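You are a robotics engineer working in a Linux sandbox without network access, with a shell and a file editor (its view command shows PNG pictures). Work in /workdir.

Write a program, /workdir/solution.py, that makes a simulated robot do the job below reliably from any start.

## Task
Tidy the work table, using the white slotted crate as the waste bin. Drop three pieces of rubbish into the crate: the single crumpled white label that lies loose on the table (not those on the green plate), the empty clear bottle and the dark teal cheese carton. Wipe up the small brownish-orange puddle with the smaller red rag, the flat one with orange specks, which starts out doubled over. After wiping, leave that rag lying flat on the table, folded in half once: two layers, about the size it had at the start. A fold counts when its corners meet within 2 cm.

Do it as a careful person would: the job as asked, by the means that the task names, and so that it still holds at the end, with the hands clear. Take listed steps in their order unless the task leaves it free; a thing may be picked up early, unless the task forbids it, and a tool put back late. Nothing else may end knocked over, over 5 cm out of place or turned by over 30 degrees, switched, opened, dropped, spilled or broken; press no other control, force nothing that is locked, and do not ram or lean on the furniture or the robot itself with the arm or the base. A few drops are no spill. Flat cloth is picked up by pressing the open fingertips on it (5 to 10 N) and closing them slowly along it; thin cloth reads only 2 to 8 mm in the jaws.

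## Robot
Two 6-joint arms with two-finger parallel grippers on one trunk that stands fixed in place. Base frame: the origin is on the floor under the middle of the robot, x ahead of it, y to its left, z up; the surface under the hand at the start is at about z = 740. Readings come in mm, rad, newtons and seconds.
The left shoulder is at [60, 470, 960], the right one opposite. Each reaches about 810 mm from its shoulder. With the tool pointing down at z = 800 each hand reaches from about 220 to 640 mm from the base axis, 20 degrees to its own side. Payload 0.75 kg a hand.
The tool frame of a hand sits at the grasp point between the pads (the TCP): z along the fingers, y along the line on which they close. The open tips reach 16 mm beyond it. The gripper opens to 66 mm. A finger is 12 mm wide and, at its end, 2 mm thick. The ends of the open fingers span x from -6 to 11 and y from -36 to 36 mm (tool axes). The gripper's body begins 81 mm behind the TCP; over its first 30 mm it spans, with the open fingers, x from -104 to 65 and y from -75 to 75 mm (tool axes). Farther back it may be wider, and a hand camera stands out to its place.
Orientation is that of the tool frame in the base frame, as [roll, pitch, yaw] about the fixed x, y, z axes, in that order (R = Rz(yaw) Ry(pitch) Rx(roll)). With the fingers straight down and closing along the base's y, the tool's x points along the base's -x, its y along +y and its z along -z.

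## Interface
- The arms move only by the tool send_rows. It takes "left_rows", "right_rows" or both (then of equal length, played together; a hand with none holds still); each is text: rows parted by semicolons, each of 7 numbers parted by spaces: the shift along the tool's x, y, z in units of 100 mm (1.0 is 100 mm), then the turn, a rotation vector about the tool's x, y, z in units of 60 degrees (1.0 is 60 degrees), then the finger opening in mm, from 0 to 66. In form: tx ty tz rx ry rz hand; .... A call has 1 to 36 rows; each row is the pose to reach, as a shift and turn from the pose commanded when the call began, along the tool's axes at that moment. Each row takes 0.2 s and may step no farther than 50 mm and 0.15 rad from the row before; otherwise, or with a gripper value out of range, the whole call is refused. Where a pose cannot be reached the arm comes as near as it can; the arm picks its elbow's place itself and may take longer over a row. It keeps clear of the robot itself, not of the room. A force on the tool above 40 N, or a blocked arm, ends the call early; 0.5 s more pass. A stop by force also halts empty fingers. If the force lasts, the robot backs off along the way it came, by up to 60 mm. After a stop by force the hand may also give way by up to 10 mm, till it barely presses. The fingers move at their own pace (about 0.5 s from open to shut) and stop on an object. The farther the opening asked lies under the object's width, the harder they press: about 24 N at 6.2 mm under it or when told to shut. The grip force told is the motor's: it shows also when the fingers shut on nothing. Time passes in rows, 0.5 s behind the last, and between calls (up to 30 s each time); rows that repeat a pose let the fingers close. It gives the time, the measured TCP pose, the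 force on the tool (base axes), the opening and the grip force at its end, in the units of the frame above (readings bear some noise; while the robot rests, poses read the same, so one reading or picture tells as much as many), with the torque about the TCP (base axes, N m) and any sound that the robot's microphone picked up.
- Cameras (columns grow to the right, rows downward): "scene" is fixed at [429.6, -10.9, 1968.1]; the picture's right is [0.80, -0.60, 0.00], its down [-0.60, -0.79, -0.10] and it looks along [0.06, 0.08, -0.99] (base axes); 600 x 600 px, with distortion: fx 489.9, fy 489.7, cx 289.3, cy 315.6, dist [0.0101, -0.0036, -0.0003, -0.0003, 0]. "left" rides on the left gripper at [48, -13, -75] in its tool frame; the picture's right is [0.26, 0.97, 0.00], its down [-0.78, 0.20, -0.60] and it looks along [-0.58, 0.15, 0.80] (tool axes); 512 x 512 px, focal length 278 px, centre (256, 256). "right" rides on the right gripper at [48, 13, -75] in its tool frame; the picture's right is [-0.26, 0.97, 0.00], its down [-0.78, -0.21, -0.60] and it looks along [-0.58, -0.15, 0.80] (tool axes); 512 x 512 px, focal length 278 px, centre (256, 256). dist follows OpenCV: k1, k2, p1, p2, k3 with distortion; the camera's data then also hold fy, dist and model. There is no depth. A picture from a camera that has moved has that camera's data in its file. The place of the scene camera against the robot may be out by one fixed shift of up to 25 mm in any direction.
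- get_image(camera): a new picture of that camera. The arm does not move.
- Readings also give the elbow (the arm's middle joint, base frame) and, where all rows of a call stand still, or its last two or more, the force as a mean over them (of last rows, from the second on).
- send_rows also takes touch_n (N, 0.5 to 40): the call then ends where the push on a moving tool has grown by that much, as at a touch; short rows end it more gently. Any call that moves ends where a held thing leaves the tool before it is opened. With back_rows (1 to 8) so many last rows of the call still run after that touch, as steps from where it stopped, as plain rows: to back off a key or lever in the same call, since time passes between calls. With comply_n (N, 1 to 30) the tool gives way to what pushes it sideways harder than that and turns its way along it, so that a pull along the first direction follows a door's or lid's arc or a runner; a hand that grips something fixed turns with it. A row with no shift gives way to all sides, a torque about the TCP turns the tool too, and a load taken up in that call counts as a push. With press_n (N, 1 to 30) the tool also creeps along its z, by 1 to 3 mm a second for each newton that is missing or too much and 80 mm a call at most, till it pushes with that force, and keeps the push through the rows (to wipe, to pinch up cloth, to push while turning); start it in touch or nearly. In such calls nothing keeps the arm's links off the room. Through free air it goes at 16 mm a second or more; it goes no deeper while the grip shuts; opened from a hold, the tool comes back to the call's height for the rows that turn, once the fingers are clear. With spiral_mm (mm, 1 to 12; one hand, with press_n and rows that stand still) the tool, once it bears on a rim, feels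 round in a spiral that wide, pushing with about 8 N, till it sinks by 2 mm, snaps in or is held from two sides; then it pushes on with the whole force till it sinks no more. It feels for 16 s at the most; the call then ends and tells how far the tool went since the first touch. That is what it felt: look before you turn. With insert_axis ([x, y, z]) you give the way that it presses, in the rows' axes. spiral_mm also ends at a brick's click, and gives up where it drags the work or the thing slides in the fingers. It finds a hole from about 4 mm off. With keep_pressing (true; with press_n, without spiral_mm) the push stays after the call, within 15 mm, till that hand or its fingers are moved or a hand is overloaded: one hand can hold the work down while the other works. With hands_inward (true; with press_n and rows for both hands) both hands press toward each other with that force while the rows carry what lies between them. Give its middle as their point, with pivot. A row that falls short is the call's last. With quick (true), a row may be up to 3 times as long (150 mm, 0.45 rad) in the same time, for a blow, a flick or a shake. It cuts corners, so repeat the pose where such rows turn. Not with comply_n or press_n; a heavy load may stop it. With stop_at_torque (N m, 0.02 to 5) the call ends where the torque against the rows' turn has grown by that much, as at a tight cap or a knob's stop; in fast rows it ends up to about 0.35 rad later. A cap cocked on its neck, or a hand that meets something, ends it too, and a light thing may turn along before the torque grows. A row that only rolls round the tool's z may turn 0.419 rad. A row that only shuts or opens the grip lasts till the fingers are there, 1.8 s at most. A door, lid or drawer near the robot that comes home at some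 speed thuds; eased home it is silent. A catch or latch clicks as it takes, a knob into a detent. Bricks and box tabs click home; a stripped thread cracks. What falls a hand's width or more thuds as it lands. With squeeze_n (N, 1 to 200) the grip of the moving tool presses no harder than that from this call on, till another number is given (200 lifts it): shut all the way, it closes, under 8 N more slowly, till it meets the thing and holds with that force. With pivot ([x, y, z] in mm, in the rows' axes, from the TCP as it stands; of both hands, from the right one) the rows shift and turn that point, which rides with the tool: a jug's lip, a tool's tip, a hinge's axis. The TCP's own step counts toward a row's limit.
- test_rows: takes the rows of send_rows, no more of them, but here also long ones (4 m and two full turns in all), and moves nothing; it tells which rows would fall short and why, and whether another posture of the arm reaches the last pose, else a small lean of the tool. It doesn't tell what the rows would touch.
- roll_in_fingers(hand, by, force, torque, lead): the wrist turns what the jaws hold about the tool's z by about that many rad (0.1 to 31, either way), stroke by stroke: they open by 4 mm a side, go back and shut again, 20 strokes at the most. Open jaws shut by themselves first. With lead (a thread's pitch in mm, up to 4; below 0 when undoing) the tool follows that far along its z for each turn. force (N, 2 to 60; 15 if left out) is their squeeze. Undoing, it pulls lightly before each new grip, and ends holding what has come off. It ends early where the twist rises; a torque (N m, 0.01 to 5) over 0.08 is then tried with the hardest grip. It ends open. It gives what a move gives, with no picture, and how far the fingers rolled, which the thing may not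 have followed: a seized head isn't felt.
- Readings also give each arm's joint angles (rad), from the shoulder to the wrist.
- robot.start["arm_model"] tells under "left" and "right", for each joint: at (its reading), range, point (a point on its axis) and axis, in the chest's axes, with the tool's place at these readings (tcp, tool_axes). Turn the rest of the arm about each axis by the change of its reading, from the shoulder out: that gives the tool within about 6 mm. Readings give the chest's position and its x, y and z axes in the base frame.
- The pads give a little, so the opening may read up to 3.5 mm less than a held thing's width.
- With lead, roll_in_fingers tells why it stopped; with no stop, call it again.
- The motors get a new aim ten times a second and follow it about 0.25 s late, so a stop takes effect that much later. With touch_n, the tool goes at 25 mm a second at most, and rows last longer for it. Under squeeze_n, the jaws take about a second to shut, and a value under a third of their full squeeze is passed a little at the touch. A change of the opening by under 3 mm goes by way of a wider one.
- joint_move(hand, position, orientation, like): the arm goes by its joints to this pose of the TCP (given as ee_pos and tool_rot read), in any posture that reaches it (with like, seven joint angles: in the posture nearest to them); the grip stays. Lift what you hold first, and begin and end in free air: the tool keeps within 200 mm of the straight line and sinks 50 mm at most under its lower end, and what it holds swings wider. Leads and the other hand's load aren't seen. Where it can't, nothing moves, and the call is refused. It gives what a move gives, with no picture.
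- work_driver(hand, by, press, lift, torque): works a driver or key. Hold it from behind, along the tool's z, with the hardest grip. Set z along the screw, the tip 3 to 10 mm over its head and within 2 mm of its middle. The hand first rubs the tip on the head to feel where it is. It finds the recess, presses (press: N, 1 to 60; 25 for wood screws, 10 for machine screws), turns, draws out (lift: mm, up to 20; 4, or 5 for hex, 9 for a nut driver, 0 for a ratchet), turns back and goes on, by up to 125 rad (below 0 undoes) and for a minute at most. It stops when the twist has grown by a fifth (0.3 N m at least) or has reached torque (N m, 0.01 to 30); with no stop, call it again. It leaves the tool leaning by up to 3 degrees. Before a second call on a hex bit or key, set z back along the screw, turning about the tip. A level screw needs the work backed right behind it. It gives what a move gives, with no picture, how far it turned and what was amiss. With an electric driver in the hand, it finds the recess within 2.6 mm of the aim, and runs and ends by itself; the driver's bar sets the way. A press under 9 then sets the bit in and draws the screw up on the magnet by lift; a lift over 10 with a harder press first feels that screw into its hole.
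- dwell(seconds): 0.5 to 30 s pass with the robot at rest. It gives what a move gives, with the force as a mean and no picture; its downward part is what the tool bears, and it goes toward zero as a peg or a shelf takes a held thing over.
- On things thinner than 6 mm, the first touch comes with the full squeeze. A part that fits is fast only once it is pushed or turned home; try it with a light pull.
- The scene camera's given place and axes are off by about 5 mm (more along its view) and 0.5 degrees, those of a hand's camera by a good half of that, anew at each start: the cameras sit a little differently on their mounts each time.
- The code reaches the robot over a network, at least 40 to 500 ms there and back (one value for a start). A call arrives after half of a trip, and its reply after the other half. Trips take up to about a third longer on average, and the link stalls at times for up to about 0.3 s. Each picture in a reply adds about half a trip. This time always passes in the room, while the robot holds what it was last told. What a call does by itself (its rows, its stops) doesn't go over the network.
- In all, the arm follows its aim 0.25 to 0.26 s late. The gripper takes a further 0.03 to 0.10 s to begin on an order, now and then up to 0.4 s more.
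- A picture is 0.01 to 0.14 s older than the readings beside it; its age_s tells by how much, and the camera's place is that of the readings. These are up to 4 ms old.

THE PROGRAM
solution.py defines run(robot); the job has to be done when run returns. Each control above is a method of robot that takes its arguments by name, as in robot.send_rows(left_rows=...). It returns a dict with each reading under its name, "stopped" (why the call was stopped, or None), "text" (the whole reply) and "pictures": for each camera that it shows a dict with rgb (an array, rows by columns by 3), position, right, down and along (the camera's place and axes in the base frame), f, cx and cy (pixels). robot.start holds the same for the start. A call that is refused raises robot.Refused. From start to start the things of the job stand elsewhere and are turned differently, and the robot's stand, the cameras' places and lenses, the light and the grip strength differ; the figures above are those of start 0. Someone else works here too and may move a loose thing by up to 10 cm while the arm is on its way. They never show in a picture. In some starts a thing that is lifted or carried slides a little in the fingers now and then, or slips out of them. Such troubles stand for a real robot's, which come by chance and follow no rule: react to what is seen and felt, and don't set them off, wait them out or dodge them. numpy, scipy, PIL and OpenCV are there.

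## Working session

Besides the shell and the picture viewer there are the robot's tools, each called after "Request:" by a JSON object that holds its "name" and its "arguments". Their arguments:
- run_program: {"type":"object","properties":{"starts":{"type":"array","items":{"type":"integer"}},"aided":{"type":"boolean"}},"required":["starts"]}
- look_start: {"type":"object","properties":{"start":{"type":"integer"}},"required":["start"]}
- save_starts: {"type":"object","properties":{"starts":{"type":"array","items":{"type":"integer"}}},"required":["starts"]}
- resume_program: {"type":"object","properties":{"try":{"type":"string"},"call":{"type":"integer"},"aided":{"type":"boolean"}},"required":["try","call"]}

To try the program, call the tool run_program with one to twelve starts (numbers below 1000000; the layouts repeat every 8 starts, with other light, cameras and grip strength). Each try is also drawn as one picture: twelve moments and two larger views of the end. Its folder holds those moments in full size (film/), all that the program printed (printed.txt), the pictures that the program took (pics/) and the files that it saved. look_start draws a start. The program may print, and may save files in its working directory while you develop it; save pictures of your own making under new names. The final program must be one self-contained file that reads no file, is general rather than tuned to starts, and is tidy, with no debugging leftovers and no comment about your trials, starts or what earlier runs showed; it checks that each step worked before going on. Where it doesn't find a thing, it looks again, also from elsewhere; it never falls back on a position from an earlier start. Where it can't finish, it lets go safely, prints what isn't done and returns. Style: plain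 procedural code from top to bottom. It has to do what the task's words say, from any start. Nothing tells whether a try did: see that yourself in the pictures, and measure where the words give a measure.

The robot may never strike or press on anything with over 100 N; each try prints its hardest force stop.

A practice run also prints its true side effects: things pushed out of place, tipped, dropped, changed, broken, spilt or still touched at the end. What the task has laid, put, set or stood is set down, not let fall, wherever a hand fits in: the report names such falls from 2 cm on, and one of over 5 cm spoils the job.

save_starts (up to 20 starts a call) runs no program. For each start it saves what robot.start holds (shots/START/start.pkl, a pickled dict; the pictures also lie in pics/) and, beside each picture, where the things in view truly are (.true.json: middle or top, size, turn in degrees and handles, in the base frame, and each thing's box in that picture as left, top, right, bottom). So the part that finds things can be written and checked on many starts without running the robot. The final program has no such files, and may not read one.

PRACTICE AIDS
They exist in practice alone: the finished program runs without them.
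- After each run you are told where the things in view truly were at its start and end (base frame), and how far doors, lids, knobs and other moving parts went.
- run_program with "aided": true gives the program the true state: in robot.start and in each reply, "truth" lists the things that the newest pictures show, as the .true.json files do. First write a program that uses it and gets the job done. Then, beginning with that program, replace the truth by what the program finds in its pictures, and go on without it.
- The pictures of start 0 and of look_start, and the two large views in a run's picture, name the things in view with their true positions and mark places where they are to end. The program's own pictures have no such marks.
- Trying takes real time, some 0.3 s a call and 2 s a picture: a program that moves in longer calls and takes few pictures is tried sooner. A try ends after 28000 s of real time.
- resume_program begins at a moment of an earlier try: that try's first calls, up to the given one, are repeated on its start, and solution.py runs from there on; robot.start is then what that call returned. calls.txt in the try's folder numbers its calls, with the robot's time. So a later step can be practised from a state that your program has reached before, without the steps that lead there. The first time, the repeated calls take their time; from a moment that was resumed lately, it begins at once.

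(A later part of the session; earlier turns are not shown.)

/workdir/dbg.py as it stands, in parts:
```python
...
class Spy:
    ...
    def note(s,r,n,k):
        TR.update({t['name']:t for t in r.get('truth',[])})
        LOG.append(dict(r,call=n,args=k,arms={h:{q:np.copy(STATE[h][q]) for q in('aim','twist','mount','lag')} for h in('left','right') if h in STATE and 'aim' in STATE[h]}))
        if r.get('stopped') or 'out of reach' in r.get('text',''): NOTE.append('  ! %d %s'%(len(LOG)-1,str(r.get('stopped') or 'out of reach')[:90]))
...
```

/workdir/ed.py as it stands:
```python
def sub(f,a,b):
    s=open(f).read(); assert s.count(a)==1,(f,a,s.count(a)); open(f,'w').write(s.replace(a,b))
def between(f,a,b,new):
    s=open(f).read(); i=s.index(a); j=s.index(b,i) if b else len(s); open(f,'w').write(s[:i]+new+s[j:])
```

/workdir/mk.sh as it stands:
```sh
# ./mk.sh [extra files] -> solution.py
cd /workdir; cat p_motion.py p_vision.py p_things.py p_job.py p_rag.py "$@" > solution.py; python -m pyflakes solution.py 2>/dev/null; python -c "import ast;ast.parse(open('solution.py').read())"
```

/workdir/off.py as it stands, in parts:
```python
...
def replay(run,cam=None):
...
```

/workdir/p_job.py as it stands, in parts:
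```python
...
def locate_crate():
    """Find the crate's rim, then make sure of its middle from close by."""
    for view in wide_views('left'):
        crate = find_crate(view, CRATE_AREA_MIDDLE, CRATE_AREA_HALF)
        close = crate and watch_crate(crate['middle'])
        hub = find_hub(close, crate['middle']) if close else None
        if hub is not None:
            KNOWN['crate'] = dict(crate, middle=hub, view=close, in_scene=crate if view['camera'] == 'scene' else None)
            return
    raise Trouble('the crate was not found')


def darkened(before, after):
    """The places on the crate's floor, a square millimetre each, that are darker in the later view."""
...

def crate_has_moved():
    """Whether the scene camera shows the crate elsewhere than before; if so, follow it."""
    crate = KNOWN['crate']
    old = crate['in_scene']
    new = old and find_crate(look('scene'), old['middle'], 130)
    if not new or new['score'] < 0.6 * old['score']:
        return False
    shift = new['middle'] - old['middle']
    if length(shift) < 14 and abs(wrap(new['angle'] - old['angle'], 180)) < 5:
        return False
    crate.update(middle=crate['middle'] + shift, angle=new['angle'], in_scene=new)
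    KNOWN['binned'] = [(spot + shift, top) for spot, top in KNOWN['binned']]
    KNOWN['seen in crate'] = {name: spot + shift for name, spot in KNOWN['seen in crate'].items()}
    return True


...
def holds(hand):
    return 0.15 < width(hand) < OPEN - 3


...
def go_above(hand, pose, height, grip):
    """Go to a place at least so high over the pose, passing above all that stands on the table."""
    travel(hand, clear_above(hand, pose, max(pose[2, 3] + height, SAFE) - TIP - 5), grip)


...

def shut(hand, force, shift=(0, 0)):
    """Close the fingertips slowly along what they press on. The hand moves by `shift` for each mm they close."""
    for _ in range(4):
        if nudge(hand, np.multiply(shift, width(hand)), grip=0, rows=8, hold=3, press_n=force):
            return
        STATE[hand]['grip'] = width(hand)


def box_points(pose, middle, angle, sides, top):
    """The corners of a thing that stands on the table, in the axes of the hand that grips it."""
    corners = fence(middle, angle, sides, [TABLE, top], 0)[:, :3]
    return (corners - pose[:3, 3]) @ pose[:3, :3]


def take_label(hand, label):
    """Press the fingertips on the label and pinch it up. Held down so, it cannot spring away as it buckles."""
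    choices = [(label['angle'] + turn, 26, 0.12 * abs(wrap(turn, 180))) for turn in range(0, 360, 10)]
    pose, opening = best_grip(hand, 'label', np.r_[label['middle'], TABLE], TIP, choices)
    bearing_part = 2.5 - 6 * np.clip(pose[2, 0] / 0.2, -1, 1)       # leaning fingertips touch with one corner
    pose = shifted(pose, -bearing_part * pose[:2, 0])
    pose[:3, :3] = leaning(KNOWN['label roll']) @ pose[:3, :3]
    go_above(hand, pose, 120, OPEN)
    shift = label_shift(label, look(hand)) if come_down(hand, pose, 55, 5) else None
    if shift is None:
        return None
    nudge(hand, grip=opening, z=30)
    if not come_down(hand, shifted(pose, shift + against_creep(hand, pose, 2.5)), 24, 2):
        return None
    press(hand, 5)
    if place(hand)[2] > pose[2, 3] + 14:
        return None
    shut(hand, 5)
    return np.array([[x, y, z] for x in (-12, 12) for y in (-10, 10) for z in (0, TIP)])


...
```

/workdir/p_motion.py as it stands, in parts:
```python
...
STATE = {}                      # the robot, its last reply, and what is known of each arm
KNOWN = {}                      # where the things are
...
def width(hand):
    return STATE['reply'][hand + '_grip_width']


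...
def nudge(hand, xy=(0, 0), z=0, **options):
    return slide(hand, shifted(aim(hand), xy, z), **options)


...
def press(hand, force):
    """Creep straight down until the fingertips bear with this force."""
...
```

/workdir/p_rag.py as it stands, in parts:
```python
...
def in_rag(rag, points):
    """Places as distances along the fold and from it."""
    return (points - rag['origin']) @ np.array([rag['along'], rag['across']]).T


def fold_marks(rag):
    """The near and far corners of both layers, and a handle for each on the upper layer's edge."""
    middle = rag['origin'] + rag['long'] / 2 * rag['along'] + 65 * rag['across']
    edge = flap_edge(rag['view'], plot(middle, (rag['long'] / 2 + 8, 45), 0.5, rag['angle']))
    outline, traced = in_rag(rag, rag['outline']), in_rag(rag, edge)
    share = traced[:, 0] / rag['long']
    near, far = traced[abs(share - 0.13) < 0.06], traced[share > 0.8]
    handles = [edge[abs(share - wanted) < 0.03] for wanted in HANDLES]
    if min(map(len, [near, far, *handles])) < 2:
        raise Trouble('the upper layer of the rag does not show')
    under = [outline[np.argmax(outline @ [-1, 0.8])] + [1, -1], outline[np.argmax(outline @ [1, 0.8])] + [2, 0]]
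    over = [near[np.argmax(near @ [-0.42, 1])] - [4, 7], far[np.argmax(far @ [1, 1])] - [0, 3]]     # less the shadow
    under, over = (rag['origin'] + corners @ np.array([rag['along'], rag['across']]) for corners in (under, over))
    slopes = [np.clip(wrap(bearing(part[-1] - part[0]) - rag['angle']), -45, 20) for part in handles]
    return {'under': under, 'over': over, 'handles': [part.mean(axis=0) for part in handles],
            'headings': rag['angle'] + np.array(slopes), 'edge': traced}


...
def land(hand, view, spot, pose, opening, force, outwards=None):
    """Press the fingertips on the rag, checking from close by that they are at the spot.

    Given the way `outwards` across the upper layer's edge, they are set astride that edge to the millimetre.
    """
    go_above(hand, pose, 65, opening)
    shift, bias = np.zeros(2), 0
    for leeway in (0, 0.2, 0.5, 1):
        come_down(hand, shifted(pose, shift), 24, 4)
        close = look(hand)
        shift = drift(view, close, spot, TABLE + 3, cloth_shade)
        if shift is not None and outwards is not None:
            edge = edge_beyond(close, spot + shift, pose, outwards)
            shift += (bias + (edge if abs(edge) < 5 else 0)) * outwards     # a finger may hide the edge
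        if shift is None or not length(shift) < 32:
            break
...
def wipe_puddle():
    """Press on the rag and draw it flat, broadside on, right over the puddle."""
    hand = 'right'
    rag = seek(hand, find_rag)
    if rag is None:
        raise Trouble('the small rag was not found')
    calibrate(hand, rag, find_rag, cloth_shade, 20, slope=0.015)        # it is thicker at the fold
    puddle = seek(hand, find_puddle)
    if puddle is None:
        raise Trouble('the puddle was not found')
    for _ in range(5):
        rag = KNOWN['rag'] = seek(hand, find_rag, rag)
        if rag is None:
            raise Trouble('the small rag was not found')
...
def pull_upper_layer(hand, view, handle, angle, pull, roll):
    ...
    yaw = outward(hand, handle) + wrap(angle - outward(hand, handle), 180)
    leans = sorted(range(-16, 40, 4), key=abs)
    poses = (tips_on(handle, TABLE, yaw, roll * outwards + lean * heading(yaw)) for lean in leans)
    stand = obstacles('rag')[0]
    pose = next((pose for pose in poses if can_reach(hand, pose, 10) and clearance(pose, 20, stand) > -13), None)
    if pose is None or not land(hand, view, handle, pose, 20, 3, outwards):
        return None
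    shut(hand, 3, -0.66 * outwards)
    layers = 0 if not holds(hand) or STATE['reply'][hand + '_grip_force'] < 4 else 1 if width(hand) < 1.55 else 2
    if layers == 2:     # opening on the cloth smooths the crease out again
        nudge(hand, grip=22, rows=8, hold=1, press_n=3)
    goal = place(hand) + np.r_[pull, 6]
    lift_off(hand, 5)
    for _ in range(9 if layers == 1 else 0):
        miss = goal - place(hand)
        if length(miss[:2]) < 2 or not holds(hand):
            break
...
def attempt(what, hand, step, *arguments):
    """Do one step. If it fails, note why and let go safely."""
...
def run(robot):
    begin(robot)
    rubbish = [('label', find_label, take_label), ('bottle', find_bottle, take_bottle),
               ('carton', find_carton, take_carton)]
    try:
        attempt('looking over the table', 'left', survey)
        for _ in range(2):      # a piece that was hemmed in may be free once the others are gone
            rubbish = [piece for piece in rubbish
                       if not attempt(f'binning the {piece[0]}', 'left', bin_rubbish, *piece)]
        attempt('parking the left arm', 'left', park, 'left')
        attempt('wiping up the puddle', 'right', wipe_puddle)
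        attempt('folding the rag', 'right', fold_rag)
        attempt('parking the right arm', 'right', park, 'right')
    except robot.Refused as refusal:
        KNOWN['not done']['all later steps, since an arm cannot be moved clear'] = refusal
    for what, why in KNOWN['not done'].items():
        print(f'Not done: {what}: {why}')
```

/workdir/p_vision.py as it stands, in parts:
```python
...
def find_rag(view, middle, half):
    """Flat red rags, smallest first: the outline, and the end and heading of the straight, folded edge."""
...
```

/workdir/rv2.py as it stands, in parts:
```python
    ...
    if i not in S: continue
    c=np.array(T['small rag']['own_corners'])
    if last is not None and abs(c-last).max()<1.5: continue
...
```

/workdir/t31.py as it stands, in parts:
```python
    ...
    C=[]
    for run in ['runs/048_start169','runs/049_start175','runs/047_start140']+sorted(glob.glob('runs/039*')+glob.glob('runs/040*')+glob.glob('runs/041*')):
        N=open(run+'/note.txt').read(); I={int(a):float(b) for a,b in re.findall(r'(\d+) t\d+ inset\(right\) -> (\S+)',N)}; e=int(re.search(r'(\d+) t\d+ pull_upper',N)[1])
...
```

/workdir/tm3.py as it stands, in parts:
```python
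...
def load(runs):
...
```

```bash
cd /workdir && cat off.py; cat ed.py; ls runs | tail -60 | tr '\n' ' '; ls t3*.py; cat t38.py; cat runs/056_start205/note.txt | head -40
```

```text
# offline harness: exec the program parts, replay logged pictures
import pickle,glob,sys,json,numpy as np,cv2
src=''.join(open(f).read() for f in ['p_motion.py','p_vision.py']+[f for f in ['p_things.py','p_job.py','p_rag.py'] if glob.glob(f)])
exec(src)
np.set_printoptions(suppress=True,precision=1,linewidth=200)
class Fake:
    def __init__(s,start): s.start=start; s.now=start
    def get_image(s,camera): return s.now
def views(run,cam=None):
    "yield (index, view, truth) of a logged run; the reading is the last before the picture"
    L=pickle.load(open(run+'/log.pkl','rb')); f=Fake(L[0]); begin(f); T={}
    for i,r in enumerate(L):
        T.update({t['name']:t for t in r.get('truth',[])})
        if 'left_ee_pos' in r: STATE['reply']=r
        for c in r.get('pictures',{}):
            if cam in (None,c): f.now=r; yield i,look(c),dict(T)
def shot(s):
    d=pickle.load(open(f'shots/{s}/start.pkl','rb')); begin(Fake(d))
    T={t['name']:t for c in ('scene','left','right') for t in json.load(open(f'shots/{s}/pics/000_{c}.true.json'))['things']}
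    return {c:look(c) for c in ('scene','left','right')},T
def img(c,g=215): 
    c=np.nan_to_num(c); c=np.dstack([c]*3) if c.ndim==2 else c
    return np.ascontiguousarray(np.clip(c*g,0,255).astype(np.uint8)[...,::-1])
def sheet(ims,cols,f='v/a.png',scale=1):
    h=max(i.shape[0] for i in ims); w=max(i.shape[1] for i in ims)
    ims=[cv2.copyMakeBorder(i,0,h-i.shape[0]+2,0,w-i.shape[1]+2,0) for i in ims]
    while len(ims)%cols: ims.append(np.zeros_like(ims[0]))
    o=np.vstack([np.hstack(ims[i:i+cols]) for i in range(0,len(ims),cols)])
    cv2.imwrite(f,cv2.resize(o,None,fx=scale,fy=scale,interpolation=cv2.INTER_AREA) if scale!=1 else o)
def tag(im,t): cv2.putText(im,str(t),(3,14),0,.5,(0,0,0),3); cv2.putText(im,str(t),(3,14),0,.5,(0,255,255),1); return im
def cell(grid,p): 
    a=np.array([grid[0,1]-grid[0,0],grid[1,0]-grid[0,0]]).T
    return (np.linalg.solve(a,(np.asarray(p,float).reshape(-1,2)-grid[0,0]).T).T).round().astype(np.int32)
def replay(run,cam=None):
    "like views, with the calibration that the program had at the time"
    L=pickle.load(open(run+'/log.pkl','rb')); T={}
    if 'left' in L[0].get('pictures',{}) and L[0]['t']<1: f=Fake(L[0])
    else: f=Fake(pickle.load(open(sorted(glob.glob('runs/*_start'+run.split('start')[1]+'/log.pkl'))[0],'rb'))[0])
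    begin(f)
    for i,r in enumerate(L):
        T.update({t['name']:t for t in r.get('truth',[])})
        if 'left_ee_pos' in r: STATE['reply']=r
        for h,a in r.get('arms',{}).items(): STATE[h].update({k:np.copy(x) for k,x in a.items()})
        if i:
            for c in r.get('pictures',{}):
                f.now=r; v=look(c); v['whole']=np.float32(r['pictures'][c]['rgb'])/STATE['white'][c]
                if cam in (None,c): yield i,v,dict(T)
def cached():
    shot(0)
    for tg,v,T,arm in pickle.load(open('cache.pkl','rb')):
        if arm: STATE[v['camera']].update(arm)
        yield tg,dict(v,colours=np.float32(v['colours'])),T
def sub(f,a,b):
    s=open(f).read(); assert s.count(a)==1,(f,a,s.count(a)); open(f,'w').write(s.replace(a,b))
def between(f,a,b,new):
    s=open(f).read(); i=s.index(a); j=s.index(b,i) if b else len(s); open(f,'w').write(s[:i]+new+s[j:])
038_start124 038_start126 039_start127 039_start129 039_start132 039_start134 039_start140 039_start148 039_start156 040_start160 040_start161 040_start162 040_start163 040_start164 040_start165 040_start166 040_start167 040_start175 040_start183 041_start168 041_start169 041_start170 041_start171 041_start172 041_start173 042_start169 043_start140 044_start169 045_start169 046_start169 047_start140 048_start169 049_start175 050_start184 050_start188 050_start189 050_start190 051_start165 052_start165 053_start1000 053_start123453 053_start2001 053_start3002 053_start4003 053_start5004 053_start6005 053_start7006 053_start8007 053_start987652 054_start165 055_start165 056_start194 056_start196 056_start197 056_start199 056_start204 056_start205 057_start207 058_start215 059_start199 t3.py
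t30.py
t31.py
t32.py
t33.py
t34.py
t35.py
t36.py
t37.py
t38.py
t39.py
# label's dark count and seen place in each crate view, against the empty crate
from off import *
import re,multiprocessing as mp
def one(run):
    N=open(run+'/note.txt').read()
    m=re.search(r'(\d+) t\d+ locate_crate\(\) -> None \{middle=\[([^\]]*)\] angle=([\d.]+)',N)
    first=int(m[1]); idx=[int(a) for a in re.findall(r'(\d+) t\d+ crate_has_gained',N)]; V={}
    for i,v,T in replay(run,'left'):
        if i in[first]+idx: V[i]=(v,T)
        if i>=idx[-1]: break
    KNOWN['crate']={'middle':np.array(m[2].split(),float),'angle':float(m[3])}
    s=darkened(V[first][0],V[idx[0]][0]); p=np.array(re.search(r'pose_in_crate\(left\) -> P\[([^\]]*)\]',N)[1].split(),float)[:2]
    e=s[np.linalg.norm(s-p,axis=1)<75]; spot=np.median(e if len(e)>110 else s,axis=0) if len(s) else p
    row=[]
    for i in idx:
        s=darkened(V[first][0],V[i][0]); row.append('%4d/%5d (true %4.0f)'%((np.linalg.norm(s-spot,axis=1)<45).sum(),len(s),length(spot-V[i][1]['crumpled label']['centre'][:2])))
    return run[5:]+' '+' | '.join(row)
if __name__=='__main__':
    print('\n'.join(mp.Pool(2).map(one,sorted(glob.glob('runs/040*')+glob.glob('runs/037*')))))
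5 t11 seek(right find_rag) -> {middle=[372.4 -25.6] long=210.9 short=96.1 angle=345.8 z=743.0} [380 -20 742]
9 t13 level(right [{'camera': 'right',) -> True 
9 t13 calibrate(right) -> None [-0.8 -0.3 -0. ] [ 0.5 -1.9  0.9]
15 t26 seek(right find_puddle) -> {middle=[ 343.5 -170.2] long=51.0 short=45.0 angle=90.0 z=740.0} 
17 t28 seek(right find_rag) -> {middle=[375.3 -29.5] long=209.7 short=95.7 angle=346.0 z=743.0} [380 -20 742]
17 t28 best_grip(right rag) -> P[375. -55. 756.] z[   0.    0. -100.] 24 
21 t32 drift() -> [ 3.5 -3. ] 
26 t40 drift() -> [11.5 -1.5] 
26 t40 land(right) -> True 
32 t52 still_wet(right) -> None 
36 t55 seek(right find_rag) -> {middle=[ 323.2 -222.5] long=208.1 short=95.9 angle=340.0 z=743.0} [ 329 -218  742]
36 t55 fold_marks() -> seen [22. 15.] TRUE [ 17. -13.  20. -32.] = [22. 38.] top 751 open 0.67
42 t62 drift() -> [-1.5 -6. ] 
54 t78 inset(right) -> 8.4 
54 t78 land(right) -> True 
55 t81 shut(right 3) -> None at [ 257.7 -193.9  759.1] w 1.4 g 24.1
63 t91 pull_upper_layer(right) -> 1 TRUE [ 17. -15.  19. -27.] = [24. 34.] top 750 open 0.65
65 t93 seek(right find_rag) -> {middle=[ 322.3 -223.4] long=207.9 short=93.0 angle=339.5 z=743.0} [ 328 -219  742]
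65 t93 marks_now() -> seen [19. 10.] TRUE [ 17. -15.  19. -27.] = [24. 34.] top 750 open 0.65
69 t99 drift() -> [-1.5 -5.5] 
75 t108 inset(right) -> 4.3 
80 t113 drift() -> [-2.5 -7. ] 
92 t129 inset(right) -> 6.8 
97 t134 drift() -> [-4.  -8.5] 
109 t150 inset(right) -> 7.0 
114 t155 drift() -> [-5.  -9.5] 
120 t165 inset(right) -> 9.7 
120 t165 land(right) -> True 
121 t168 shut(right 3) -> None at [ 259.1 -194.2  758.9] w 1.7 g 22.1
127 t177 pull_upper_layer(right) -> 2 TRUE [ 17. -14.  17. -27.] = [23. 32.] top 757 open 0.63
129 t179 seek(right find_rag) -> {middle=[ 323.2 -224.5] long=201.0 short=93.5 angle=340.2 z=743.0} [ 329 -218  743]
129 t179 marks_now() -> seen [19. 10.] TRUE [ 17. -14.  17. -27.] = [23. 32.] top 757 open 0.63
133 t185 drift() -> [-1.  -5.5] 
143 t199 inset(right) -> 7.6 
148 t204 drift() -> [-3. -6.] 
158 t218 inset(right) -> 8.2 
158 t218 land(right) -> True 
159 t221 shut(right 3) -> None at [ 262.  -190.1  759.3] w 1.7 g 24.0
165 t231 pull_upper_layer(right) -> 2 TRUE [ 16. -15.  16. -28.] = [23. 32.] top 760 open 0.62
167 t232 seek(right find_rag) -> {middle=[ 326.4 -223.1] long=195.7 short=95.2 angle=337.2 z=743.0} [ 332 -216  743]
```

```bash
cd /workdir && cat > t40.py <<'E'
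# far lower corner: weights
from off import *
import re,multiprocessing as mp
def one(run):
    try: N=open(run+'/note.txt').read()
    except: return
    m=re.search(r'(\d+) t\d+ seek\(right find_rag\) -> \{middle=\[([^\]]*)\][^\n]*\n\1 t\d+ fold_marks',N)
    if not m: return
    k=int(m[1])
    for i,v,T in replay(run,'right'):
        if i==k: break
    if 'small rag' not in T: return
    rag=find_rag(v,np.array(m[2].split(),float),230)[0]
    C=np.array(T['small rag']['own_corners'])[:,:2]; off=np.array(T['small rag']['centre'][:2])
    o=in_rag(rag,rag['outline']); mk=fold_marks(dict(rag,view=v))
    tg=(C[3]-C[2])@np.array([rag['along'],rag['across']]).T
    ov=in_rag(rag,mk['over'][1])
    return run[5:],[o[np.argmax(o@[1,w])]+[2,0]-ov-tg for w in(0.8,1.1,1.5,2,3)],tg
if __name__=='__main__':
    R=[r for r in mp.Pool(2).map(one,sorted(glob.glob('runs/039*')+glob.glob('runs/04[01]*')+glob.glob('runs/050*')+glob.glob('runs/056*'))) if r]
    for n,e,t in R: print(n,t,*e)
    E=np.array([r[1] for r in R]); print(np.median(E,axis=0)); print(E.std(axis=0))
E
time python t40.py
cat > t41.py <<'E'
import pickle,glob,numpy as np
from collections import Counter
# measured minus asked opening after calls that change it by >=3 in free air
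D=[]
for run in sorted(glob.glob('runs/040*')+glob.glob('runs/056*')):
    L=pickle.load(open(run+'/log.pkl','rb'))
    for a,b in zip(L,L[1:]):
        if b['call']=='send_rows':
            for h in('left','right'):
                if h+'_rows' in b['args'] and 'press_n' not in b['args'] and h+'_grip_width' in a:
                    g=[float(r.split()[-1]) for r in b['args'][h+'_rows'].split(';')]
                    if 15<g[-1]<30 and abs(a[h+'_grip_width']-g[-1])>4: D.append((h,len(g),round(a[h+'_grip_width']),g[-1],round(b[h+'_grip_width']-g[-1],1)))
for d in D[:70]: print(d,end=' ')
E
python t41.py
```

```text
039_start127 [-16.  30.] [0.8 1.4] [0.8 1.4] [-2.3  4.2] [-2.3  4.2] [-3.9  4.8]
039_start129 [-13.7  30.3] [-0.9  1.1] [-0.9  1.1] [-3.6  3. ] [-3.6  3. ] [-3.6  3. ]
039_start132 [-12.7  31.1] [-3.   3.2] [-3.   3.2] [-5.6  5.4] [-5.6  5.4] [-5.6  5.4]
039_start134 [-14.9  29.1] [-1.7  5.7] [-1.7  5.7] [-3.   6.8] [-3.   6.8] [-3.   6.8]
039_start140 [-13.4  30.8] [-1.4  0.4] [-3.2  2.4] [-4.5  3.5] [-4.5  3.5] [-4.5  3.5]
039_start148 [-12.1  31. ] [-3.3  0.3] [-3.3  0.3] [-4.7  1.3] [-4.7  1.3] [-4.7  1.3]
039_start156 [-12.9  30.6] [-2.3  1.4] [-4.6  3.6] [-4.6  3.6] [-4.6  3.6] [-6.1  4.3]
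040_start160 [-11.5  30.9] [-2.9 -0.4] [-2.9 -0.4] [-5.5  1.8] [-5.5  1.8] [-5.5  1.8]
040_start161 [-13.3  30.9] [-3.9  4.1] [-3.9  4.1] [-3.9  4.1] [-5.2  5. ] [-5.2  5. ]
040_start162 [-13.3  32.1] [-2.5 -0.4] [-3.7  0.8] [-3.7  0.8] [-3.7  0.8] [-7.2  2. ]
040_start163 [-13.3  30.9] [-1.5 -0.3] [-3.3  1.7] [-4.6  2.8] [-4.6  2.8] [-4.6  2.8]
040_start164 [-13.2  30.9] [-2.  3.] [-3.9  5. ] [-5.2  6.1] [-5.2  6.1] [-5.2  6.1]
040_start165 [-11.8  30.6] [-3.1  1.9] [-6.8  5.4] [-6.8  5.4] [-6.8  5.4] [-6.8  5.4]
040_start166 [-14.8  29.5] [-0.2  2.7] [-0.2  2.7] [-3.6  5.5] [-3.6  5.5] [-3.6  5.5]
040_start167 [-15.5  30.4] [0.5 2.9] [-1.6  5.3] [-1.6  5.3] [-3.   6.2] [-3.   6.2]
040_start175 [-15.1  29.5] [1.  1.8] [-1.9  4.9] [-1.9  4.9] [-3.3  5.7] [-3.3  5.7]
040_start183 [-14.8  29.5] [-1.5  5.5] [-1.5  5.5] [-4.2  7.4] [-4.2  7.4] [-4.2  7.4]
041_start168 [-11.4  31. ] [-4.4  0.9] [-4.4  0.9] [-5.7  2. ] [-5.7  2. ] [-5.7  2. ]
041_start169 [-13.4  29.9] [-1.6  3.5] [-1.6  3.5] [-4.2  5.6] [-4.2  5.6] [-4.2  5.6]
041_start170 [-10.2  32.3] [-4.6 -1.3] [-7.  1.] [-7.  1.] [-7.  1.] [-7.  1.]
041_start171 [-12.9  30.2] [-3.6  3.3] [-3.6  3.3] [-4.9  4.4] [-4.9  4.4] [-4.9  4.4]
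041_start172 [-12.4  31.2] [-2.8  0.9] [-5.   3.2] [-5.   3.2] [-6.5  4. ] [-6.5  4. ]
041_start173 [-12.1  31.3] [-3.5  2.1] [-3.5  2.1] [-6.   4.4] [-6.   4.4] [-6.   4.4]
050_start184 [-12.3  31.1] [-3.5  1.6] [-4.7  2.7] [-4.7  2.7] [-4.7  2.7] [-4.7  2.7]
050_start188 [-12.2  30.1] [-3.5  2.5] [-3.5  2.5] [-4.8  3.5] [-4.8  3.5] [-4.8  3.5]
050_start189 [-11.8  31.5] [-4.6  2.6] [-5.8  3.8] [-5.8  3.8] [-5.8  3.8] [-5.8  3.8]
050_start190 [-14.7  30.2] [-0.7  2.6] [-2.6  4.5] [-3.9  5.5] [-3.9  5.5] [-3.9  5.5]
056_start194 [-10.2  31.4] [-4.6  1.2] [-8.2  4.6] [-8.2  4.6] [-8.2  4.6] [-8.2  4.6]
056_start196 [-12.6  30.2] [-3.9  3.7] [-3.9  3.7] [-5.2  4.7] [-5.2  4.7] [-5.2  4.7]
056_start197 [-12.   30.8] [-2.8  0.8] [-2.8  0.8] [-4.   1.9] [-4.   1.9] [-4.   1.9]
056_start199 [-15.6  29.8] [1.6 0.3] [-0.6  2.7] [-0.6  2.7] [-2.   3.5] [-2.   3.5]
056_start204 [-12.9  30.2] [-1.9  0.6] [-1.9  0.6] [-5.7  3.9] [-5.7  3.9] [-5.7  3.9]
056_start205 [-17.5  34. ] [ 15.  -18.8] [-1.9  0.8] [-1.9  0.8] [-1.9  0.8] [-3.3  1.3]
[[-2.5  1.6]
 [-3.3  2.7]
 [-4.6  3.9]
 [-4.7  4. ]
 [-4.8  4.3]]
[[3.4 3.9]
 [1.9 1.7]
 [1.6 1.7]
 [1.4 1.7]
 [1.3 1.7]]
('right', 5, 1, 22.0, 0.2) ('right', 5, 1, 22.0, -0.4) ('right', 5, 1, 22.0, 0.4) ('right', 5, 1, 22.0, -0.2) ('right', 5, 1, 22.0, -0.2) ('right', 5, 1, 22.0, 0.3) ('right', 5, 2, 22.0, 0.3) ('right', 5, 1, 22.0, -0.4) ('right', 5, 1, 22.0, -0.2) ('right', 5, 1, 22.0, -0.2) ('right', 5, 0, 22.0, -0.2) ('right', 5, 29, 24.0, -0.5) ('right', 5, 1, 22.0, 0.1) ('right', 5, 1, 22.0, 0.4) ('right', 5, 1, 22.0, -0.3) ('right', 5, 1, 22.0, 0.3) ('right', 5, 1, 22.0, -0.4) ('right', 5, 2, 22.0, 0.0) ('right', 5, 2, 22.0, -0.3) ('right', 5, 1, 22.0, 0.0) ('right', 5, 1, 22.0, -0.7) ('right', 5, 1, 22.0, 0.4) ('right', 5, 1, 22.0, 0.0) ('right',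 5, 1, 22.0, 0.4) ('right', 5, 1, 22.0, 0.4) 
real	0m8.246s
user	0m13.873s
sys	0m1.320s
```

```bash
cd /workdir && grep -h -E "shut|inset|pull_upper" runs/056_start194/note.txt runs/056_start199/note.txt | cut -c1-120; python - <<'E'
from ed import *
sub('p_rag.py',"outline[np.argmax(outline @ [1, 0.8])] + [2, 0]]","outline[np.argmax(outline @ [1, 1.2])] + [3, -1]]")
between('p_job.py','def shut(','def box_points','''def set_opening(hand, opening):
    """Bring the fingers to this opening. Left even a little wider, they would open and close again as they press."""
    for _ in range(4):
        if width(hand) > opening + 0.25:
            nudge(hand, grip=opening + 6, hold=1)
            nudge(hand, grip=opening, hold=3)


def squeezes(hand):
    return holds(hand) and STATE['reply'][hand + '_grip_force'] > 4


def shut(hand, force, shift=(0, 0)):
    """Close the fingertips slowly along what they press on. The hand moves by `shift` for each mm they close."""
    for _ in range(4):
        if nudge(hand, np.multiply(shift, width(hand)), grip=0, rows=8, hold=3, press_n=force):
            break
        STATE[hand]['grip'] = width(hand)
    for _ in range(2):
        if holds(hand) and not squeezes(hand):      # they have stopped short, and need a fresh order
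            nudge(hand, grip=5, press_n=force)
            nudge(hand, grip=0, hold=2, press_n=force)


''')
sub('p_rag.py',"layers = 0 if not holds(hand) or STATE['reply'][hand + '_grip_force'] < 4 else 1 if width(hand) < 1.55 else 2","layers = 0 if not squeezes(hand) else 1 if width(hand) < 1.55 else 2")
sub('p_rag.py',"    go_above(hand, pose, 65, opening)\n","    go_above(hand, pose, 65, opening)\n    set_opening(hand, opening)\n")
sub('p_job.py',"    nudge(hand, grip=opening, z=30)\n","    nudge(hand, grip=opening, z=30, hold=3)\n    set_opening(hand, opening)\n")
sub('p_job.py',"KNOWN['crate'] = dict(crate, middle=hub, view=close, in_scene=crate if view['camera'] == 'scene' else None)","in_scene = crate if view['camera'] == 'scene' else None\n            KNOWN['crate'] = dict(crate, middle=hub, empty=close, view=close, in_scene=in_scene)")
sub('p_job.py','def crate_has_moved():','''def label_has_gone():
    """Whether the crate's floor looks bare again where the label was seen."""
    if 'label' not in KNOWN['seen in crate']:
        return False
    spots = darkened(KNOWN['crate']['empty'], KNOWN['crate']['view'])
    return np.sum(np.linalg.norm(spots - KNOWN['seen in crate']['label'], axis=1) < 45) < 70


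def crate_has_moved():''')
sub('p_rag.py',"        attempt('parking the left arm'","""        if label_has_gone():    # a falling thing may have knocked it out
            del KNOWN['seen in crate']['label']
            attempt('binning the label', 'left', bin_rubbish, 'label', find_label, take_label)
        attempt('parking the left arm'""")
E
python t38.py; python - <<'E'
import pickle,glob,numpy as np
# widths through a landing
for run in sorted(glob.glob('/workdir/runs/056*'))[:6]:
    L=pickle.load(open(run+'/log.pkl','rb'))
    print(run[-12:],[ (r['right_grip_width']) for r in L[17:50] if r['call']=='send_rows'])
E
```

```text
48 t66 inset(right) -> 8.8 
49 t69 shut(right 3) -> None at [ 310.7 -156.2  759.3] w 2.0 g 0.0
54 t76 pull_upper_layer(right) -> 0 TRUE [ 18.  -8.  13. -28.] = [19. 31.] top 750 open 0.67
66 t97 inset(right) -> 8.2 
67 t100 shut(right 3) -> None at [ 311.  -156.   759.1] w 1.4 g 19.0
75 t109 pull_upper_layer(right) -> 1 TRUE [ 8. -7.  1. -0.] = [11.  4.] top 758 open 0.6
50 t77 inset(right) -> 9.2 
51 t80 shut(right 3) -> None at [ 316.1 -212.3  757.8] w 1.8 g 0.9
56 t87 pull_upper_layer(right) -> 0 TRUE [ 18. -11.   8. -22.] = [21. 24.] top 752 open 0.67
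68 t109 inset(right) -> 7.3 
79 t124 inset(right) -> 9.6 
80 t127 shut(right 3) -> None at [ 316.4 -210.7  757.8] w 1.8 g 0.6
85 t134 pull_upper_layer(right) -> 0 TRUE [ 14. -16.   1. -14.] = [21. 15.] top 753 open 0.66
99 t156 inset(right) -> 10.0 
100 t159 shut(right 3) -> None at [ 253.6 -198.3  758. ] w 2.1 g 0.4
105 t167 pull_upper_layer(right) -> 0 TRUE [ 15. -18.   0. -14.] = [23. 15.] top 753 open 0.67
119 t190 inset(right) -> 8.7 
120 t193 shut(right 3) -> None at [ 310.5 -209.3  757.6] w 1.0 g 21.0
128 t204 pull_upper_layer(right) -> 1 TRUE [ 13. -12.  -4.  -0.] = [17.  6.] top 755 open 0.62
140 t223 inset(right) -> 7.6 
151 t238 inset(right) -> 9.6 
152 t241 shut(right 3) -> None at [ 251.6 -204.1  758.5] w 1.4 g 21.8
161 t253 pull_upper_layer(right) -> 1 TRUE [ 13. -15.  -5.  -0.] = [20.  6.] top 755 open 0.62
173 t271 inset(right) -> 9.3 
174 t274 shut(right 3) -> None at [ 253.4 -203.3  758.5] w 1.4 g 22.0
183 t286 pull_upper_layer(right) -> 1 TRUE [ 14. -16.  -5.  -0.] = [21.  6.] top 755 open 0.63
195 t304 inset(right) -> 5.1 
210 t324 inset(right) -> 6.5 
221 t339 inset(right) -> 11.1 
232 t354 inset(right) -> 10.7 
237 t361 pull_upper_layer(right) -> None TRUE [ 11. -15.  -5.  -0.] = [19.  6.] top 755 open 0.63
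249 t381 inset(right) -> 9.4 
250 t384 shut(right 3) -> None at [ 278.9 -214.8  757.7] w 1.8 g 21.9
256 t394 pull_upper_layer(right) -> 2 TRUE [ 10. -14.  -4.  -1.] = [18.  6.] top 755 open 0.61
037_start104  475/  481 (true    4) |  470/ 2071 (true    4) |  812/ 8399 (true    4)
037_start105  310/  310 (true    2) |  238/  902 (true  235) |   14/ 7126 (true  236)
037_start106  628/  633 (true   12) |  989/ 3544 (true   12) |  953/ 8903 (true   12)
037_start107  471/  471 (true   12) |  479/ 1838 (true   12) |  467/ 5978 (true   12)
037_start108  613/  613 (true    8) |  420/ 3486 (true    8) |  234/ 9511 (true    8)
037_start109  531/  531 (true   19) |  447/ 1645 (true   19) | 1546/ 7418 (true  123)
037_start110  265/  324 (true   15) | 1279/ 3261 (true   15) | 1661/ 9754 (true   16)
037_start111   11/   11 (true  541) |    0/    0 (true  541) |    0/    0 (true  550) |   10/   10 (true  550) |  165/  554 (true  284) |  314/  598 (true  286) |  283/ 2362 (true  286) |  273/ 8104 (true  286)
040_start160  218/  250 (true   17) |  246/  321 (true   17) |  162/ 1570 (true   17) | 3197/ 7487 (true   23)
040_start161  462/  499 (true    1) |  226/ 1555 (true   43) |  447/ 7147 (true   40)
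040_start162  585/  585 (true   14) |  557/ 3873 (true   14) |  573/ 8795 (true   14)
040_start163  620/  620 (true    5) |  729/ 4709 (true    5) |  778/ 8622 (true    5)
040_start164  518/  527 (true   11) |  545/ 2885 (true   11) |  598/ 8584 (true   11)
040_start165  641/  670 (true   26) |  627/ 2051 (true   26) | 1225/ 7399 (true   26)
040_start166  479/  479 (true    9) | 1495/ 3466 (true    9) | 1775/ 9651 (true    9)
040_start167  348/  356 (true   18) |  441/ 1937 (true   25) |  245/ 6569 (true   25)
040_start175  713/  726 (true   16) |  464/ 2143 (true   16) |  308/ 7565 (true   16)
040_start183  471/  538 (true   15) |  292/ 1768 (true 2150) |  181/ 6681 (true 2523)
056_start194 [66.0, 24.4, 24.4, 24.4, 24.4, 24.4, 24.3, 24.3, 24.4, 23.5, 24.4, 24.4, 65.9, 65.9, 65.9, 20.4, 20.4, 20.4, 20.4, 20.4, 20.4, 20.2, 20.2, 2.0]
056_start196 [24.2, 24.2, 24.2, 24.2, 24.2, 24.2, 24.2, 24.2, 24.2, 24.2, 24.2, 24.5, 24.5, 24.2, 23.6, 23.6, 23.6, 66.0, 66.0, 66.0, 19.8, 19.8, 19.8, 19.8, 19.8, 19.8]
056_start197 [24.2, 24.2, 24.2, 24.2, 24.2, 24.2, 24.2, 23.9, 24.2, 24.2, 24.2, 66.0, 66.0, 66.0, 20.0, 20.0, 20.0, 20.0, 20.0, 20.0, 19.8, 19.8, 1.0, 1.0, 1.0]
056_start199 [66.1, 23.8, 23.8, 23.8, 23.8, 23.8, 23.8, 23.8, 23.4, 24.1, 23.8, 23.8, 66.1, 66.1, 66.1, 20.3, 20.3, 20.3, 20.3, 20.3, 20.3, 20.3, 20.3, 19.9, 19.9]
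056_start204 [24.4, 24.4, 24.4, 24.4, 24.4, 24.4, 24.4, 23.7, 23.4, 23.9, 23.4, 23.4, 65.5, 65.5, 19.8, 19.8, 19.8, 19.8, 19.8, 19.8, 19.8, 19.5, 19.5, 1.0, 1.0, 1.0, 1.0]
056_start205 [24.5, 24.5, 24.5, 24.5, 24.5, 28.2, 26.2, 24.1, 23.5, 23.5, 23.5, 66.0, 66.0, 66.0, 20.4, 20.4, 20.4, 20.4, 20.4, 20.4, 20.4, 20.4, 20.4, 20.4, 20.4, 20.4]
```

```bash
cd /workdir && sed -i "s/axis=1) < 45) < 70/axis=1) < 45) < 110/" p_job.py && ./mk.sh && awk 'length>120{print FILENAME": "FNR}' solution.py; python -m pyflakes solution.py 2>/dev/null; python -c "import solution" && cp solution.py final_v2.py && for f in p_*.py; do cp $f old7_$f; done
```

```text
(no output)
```

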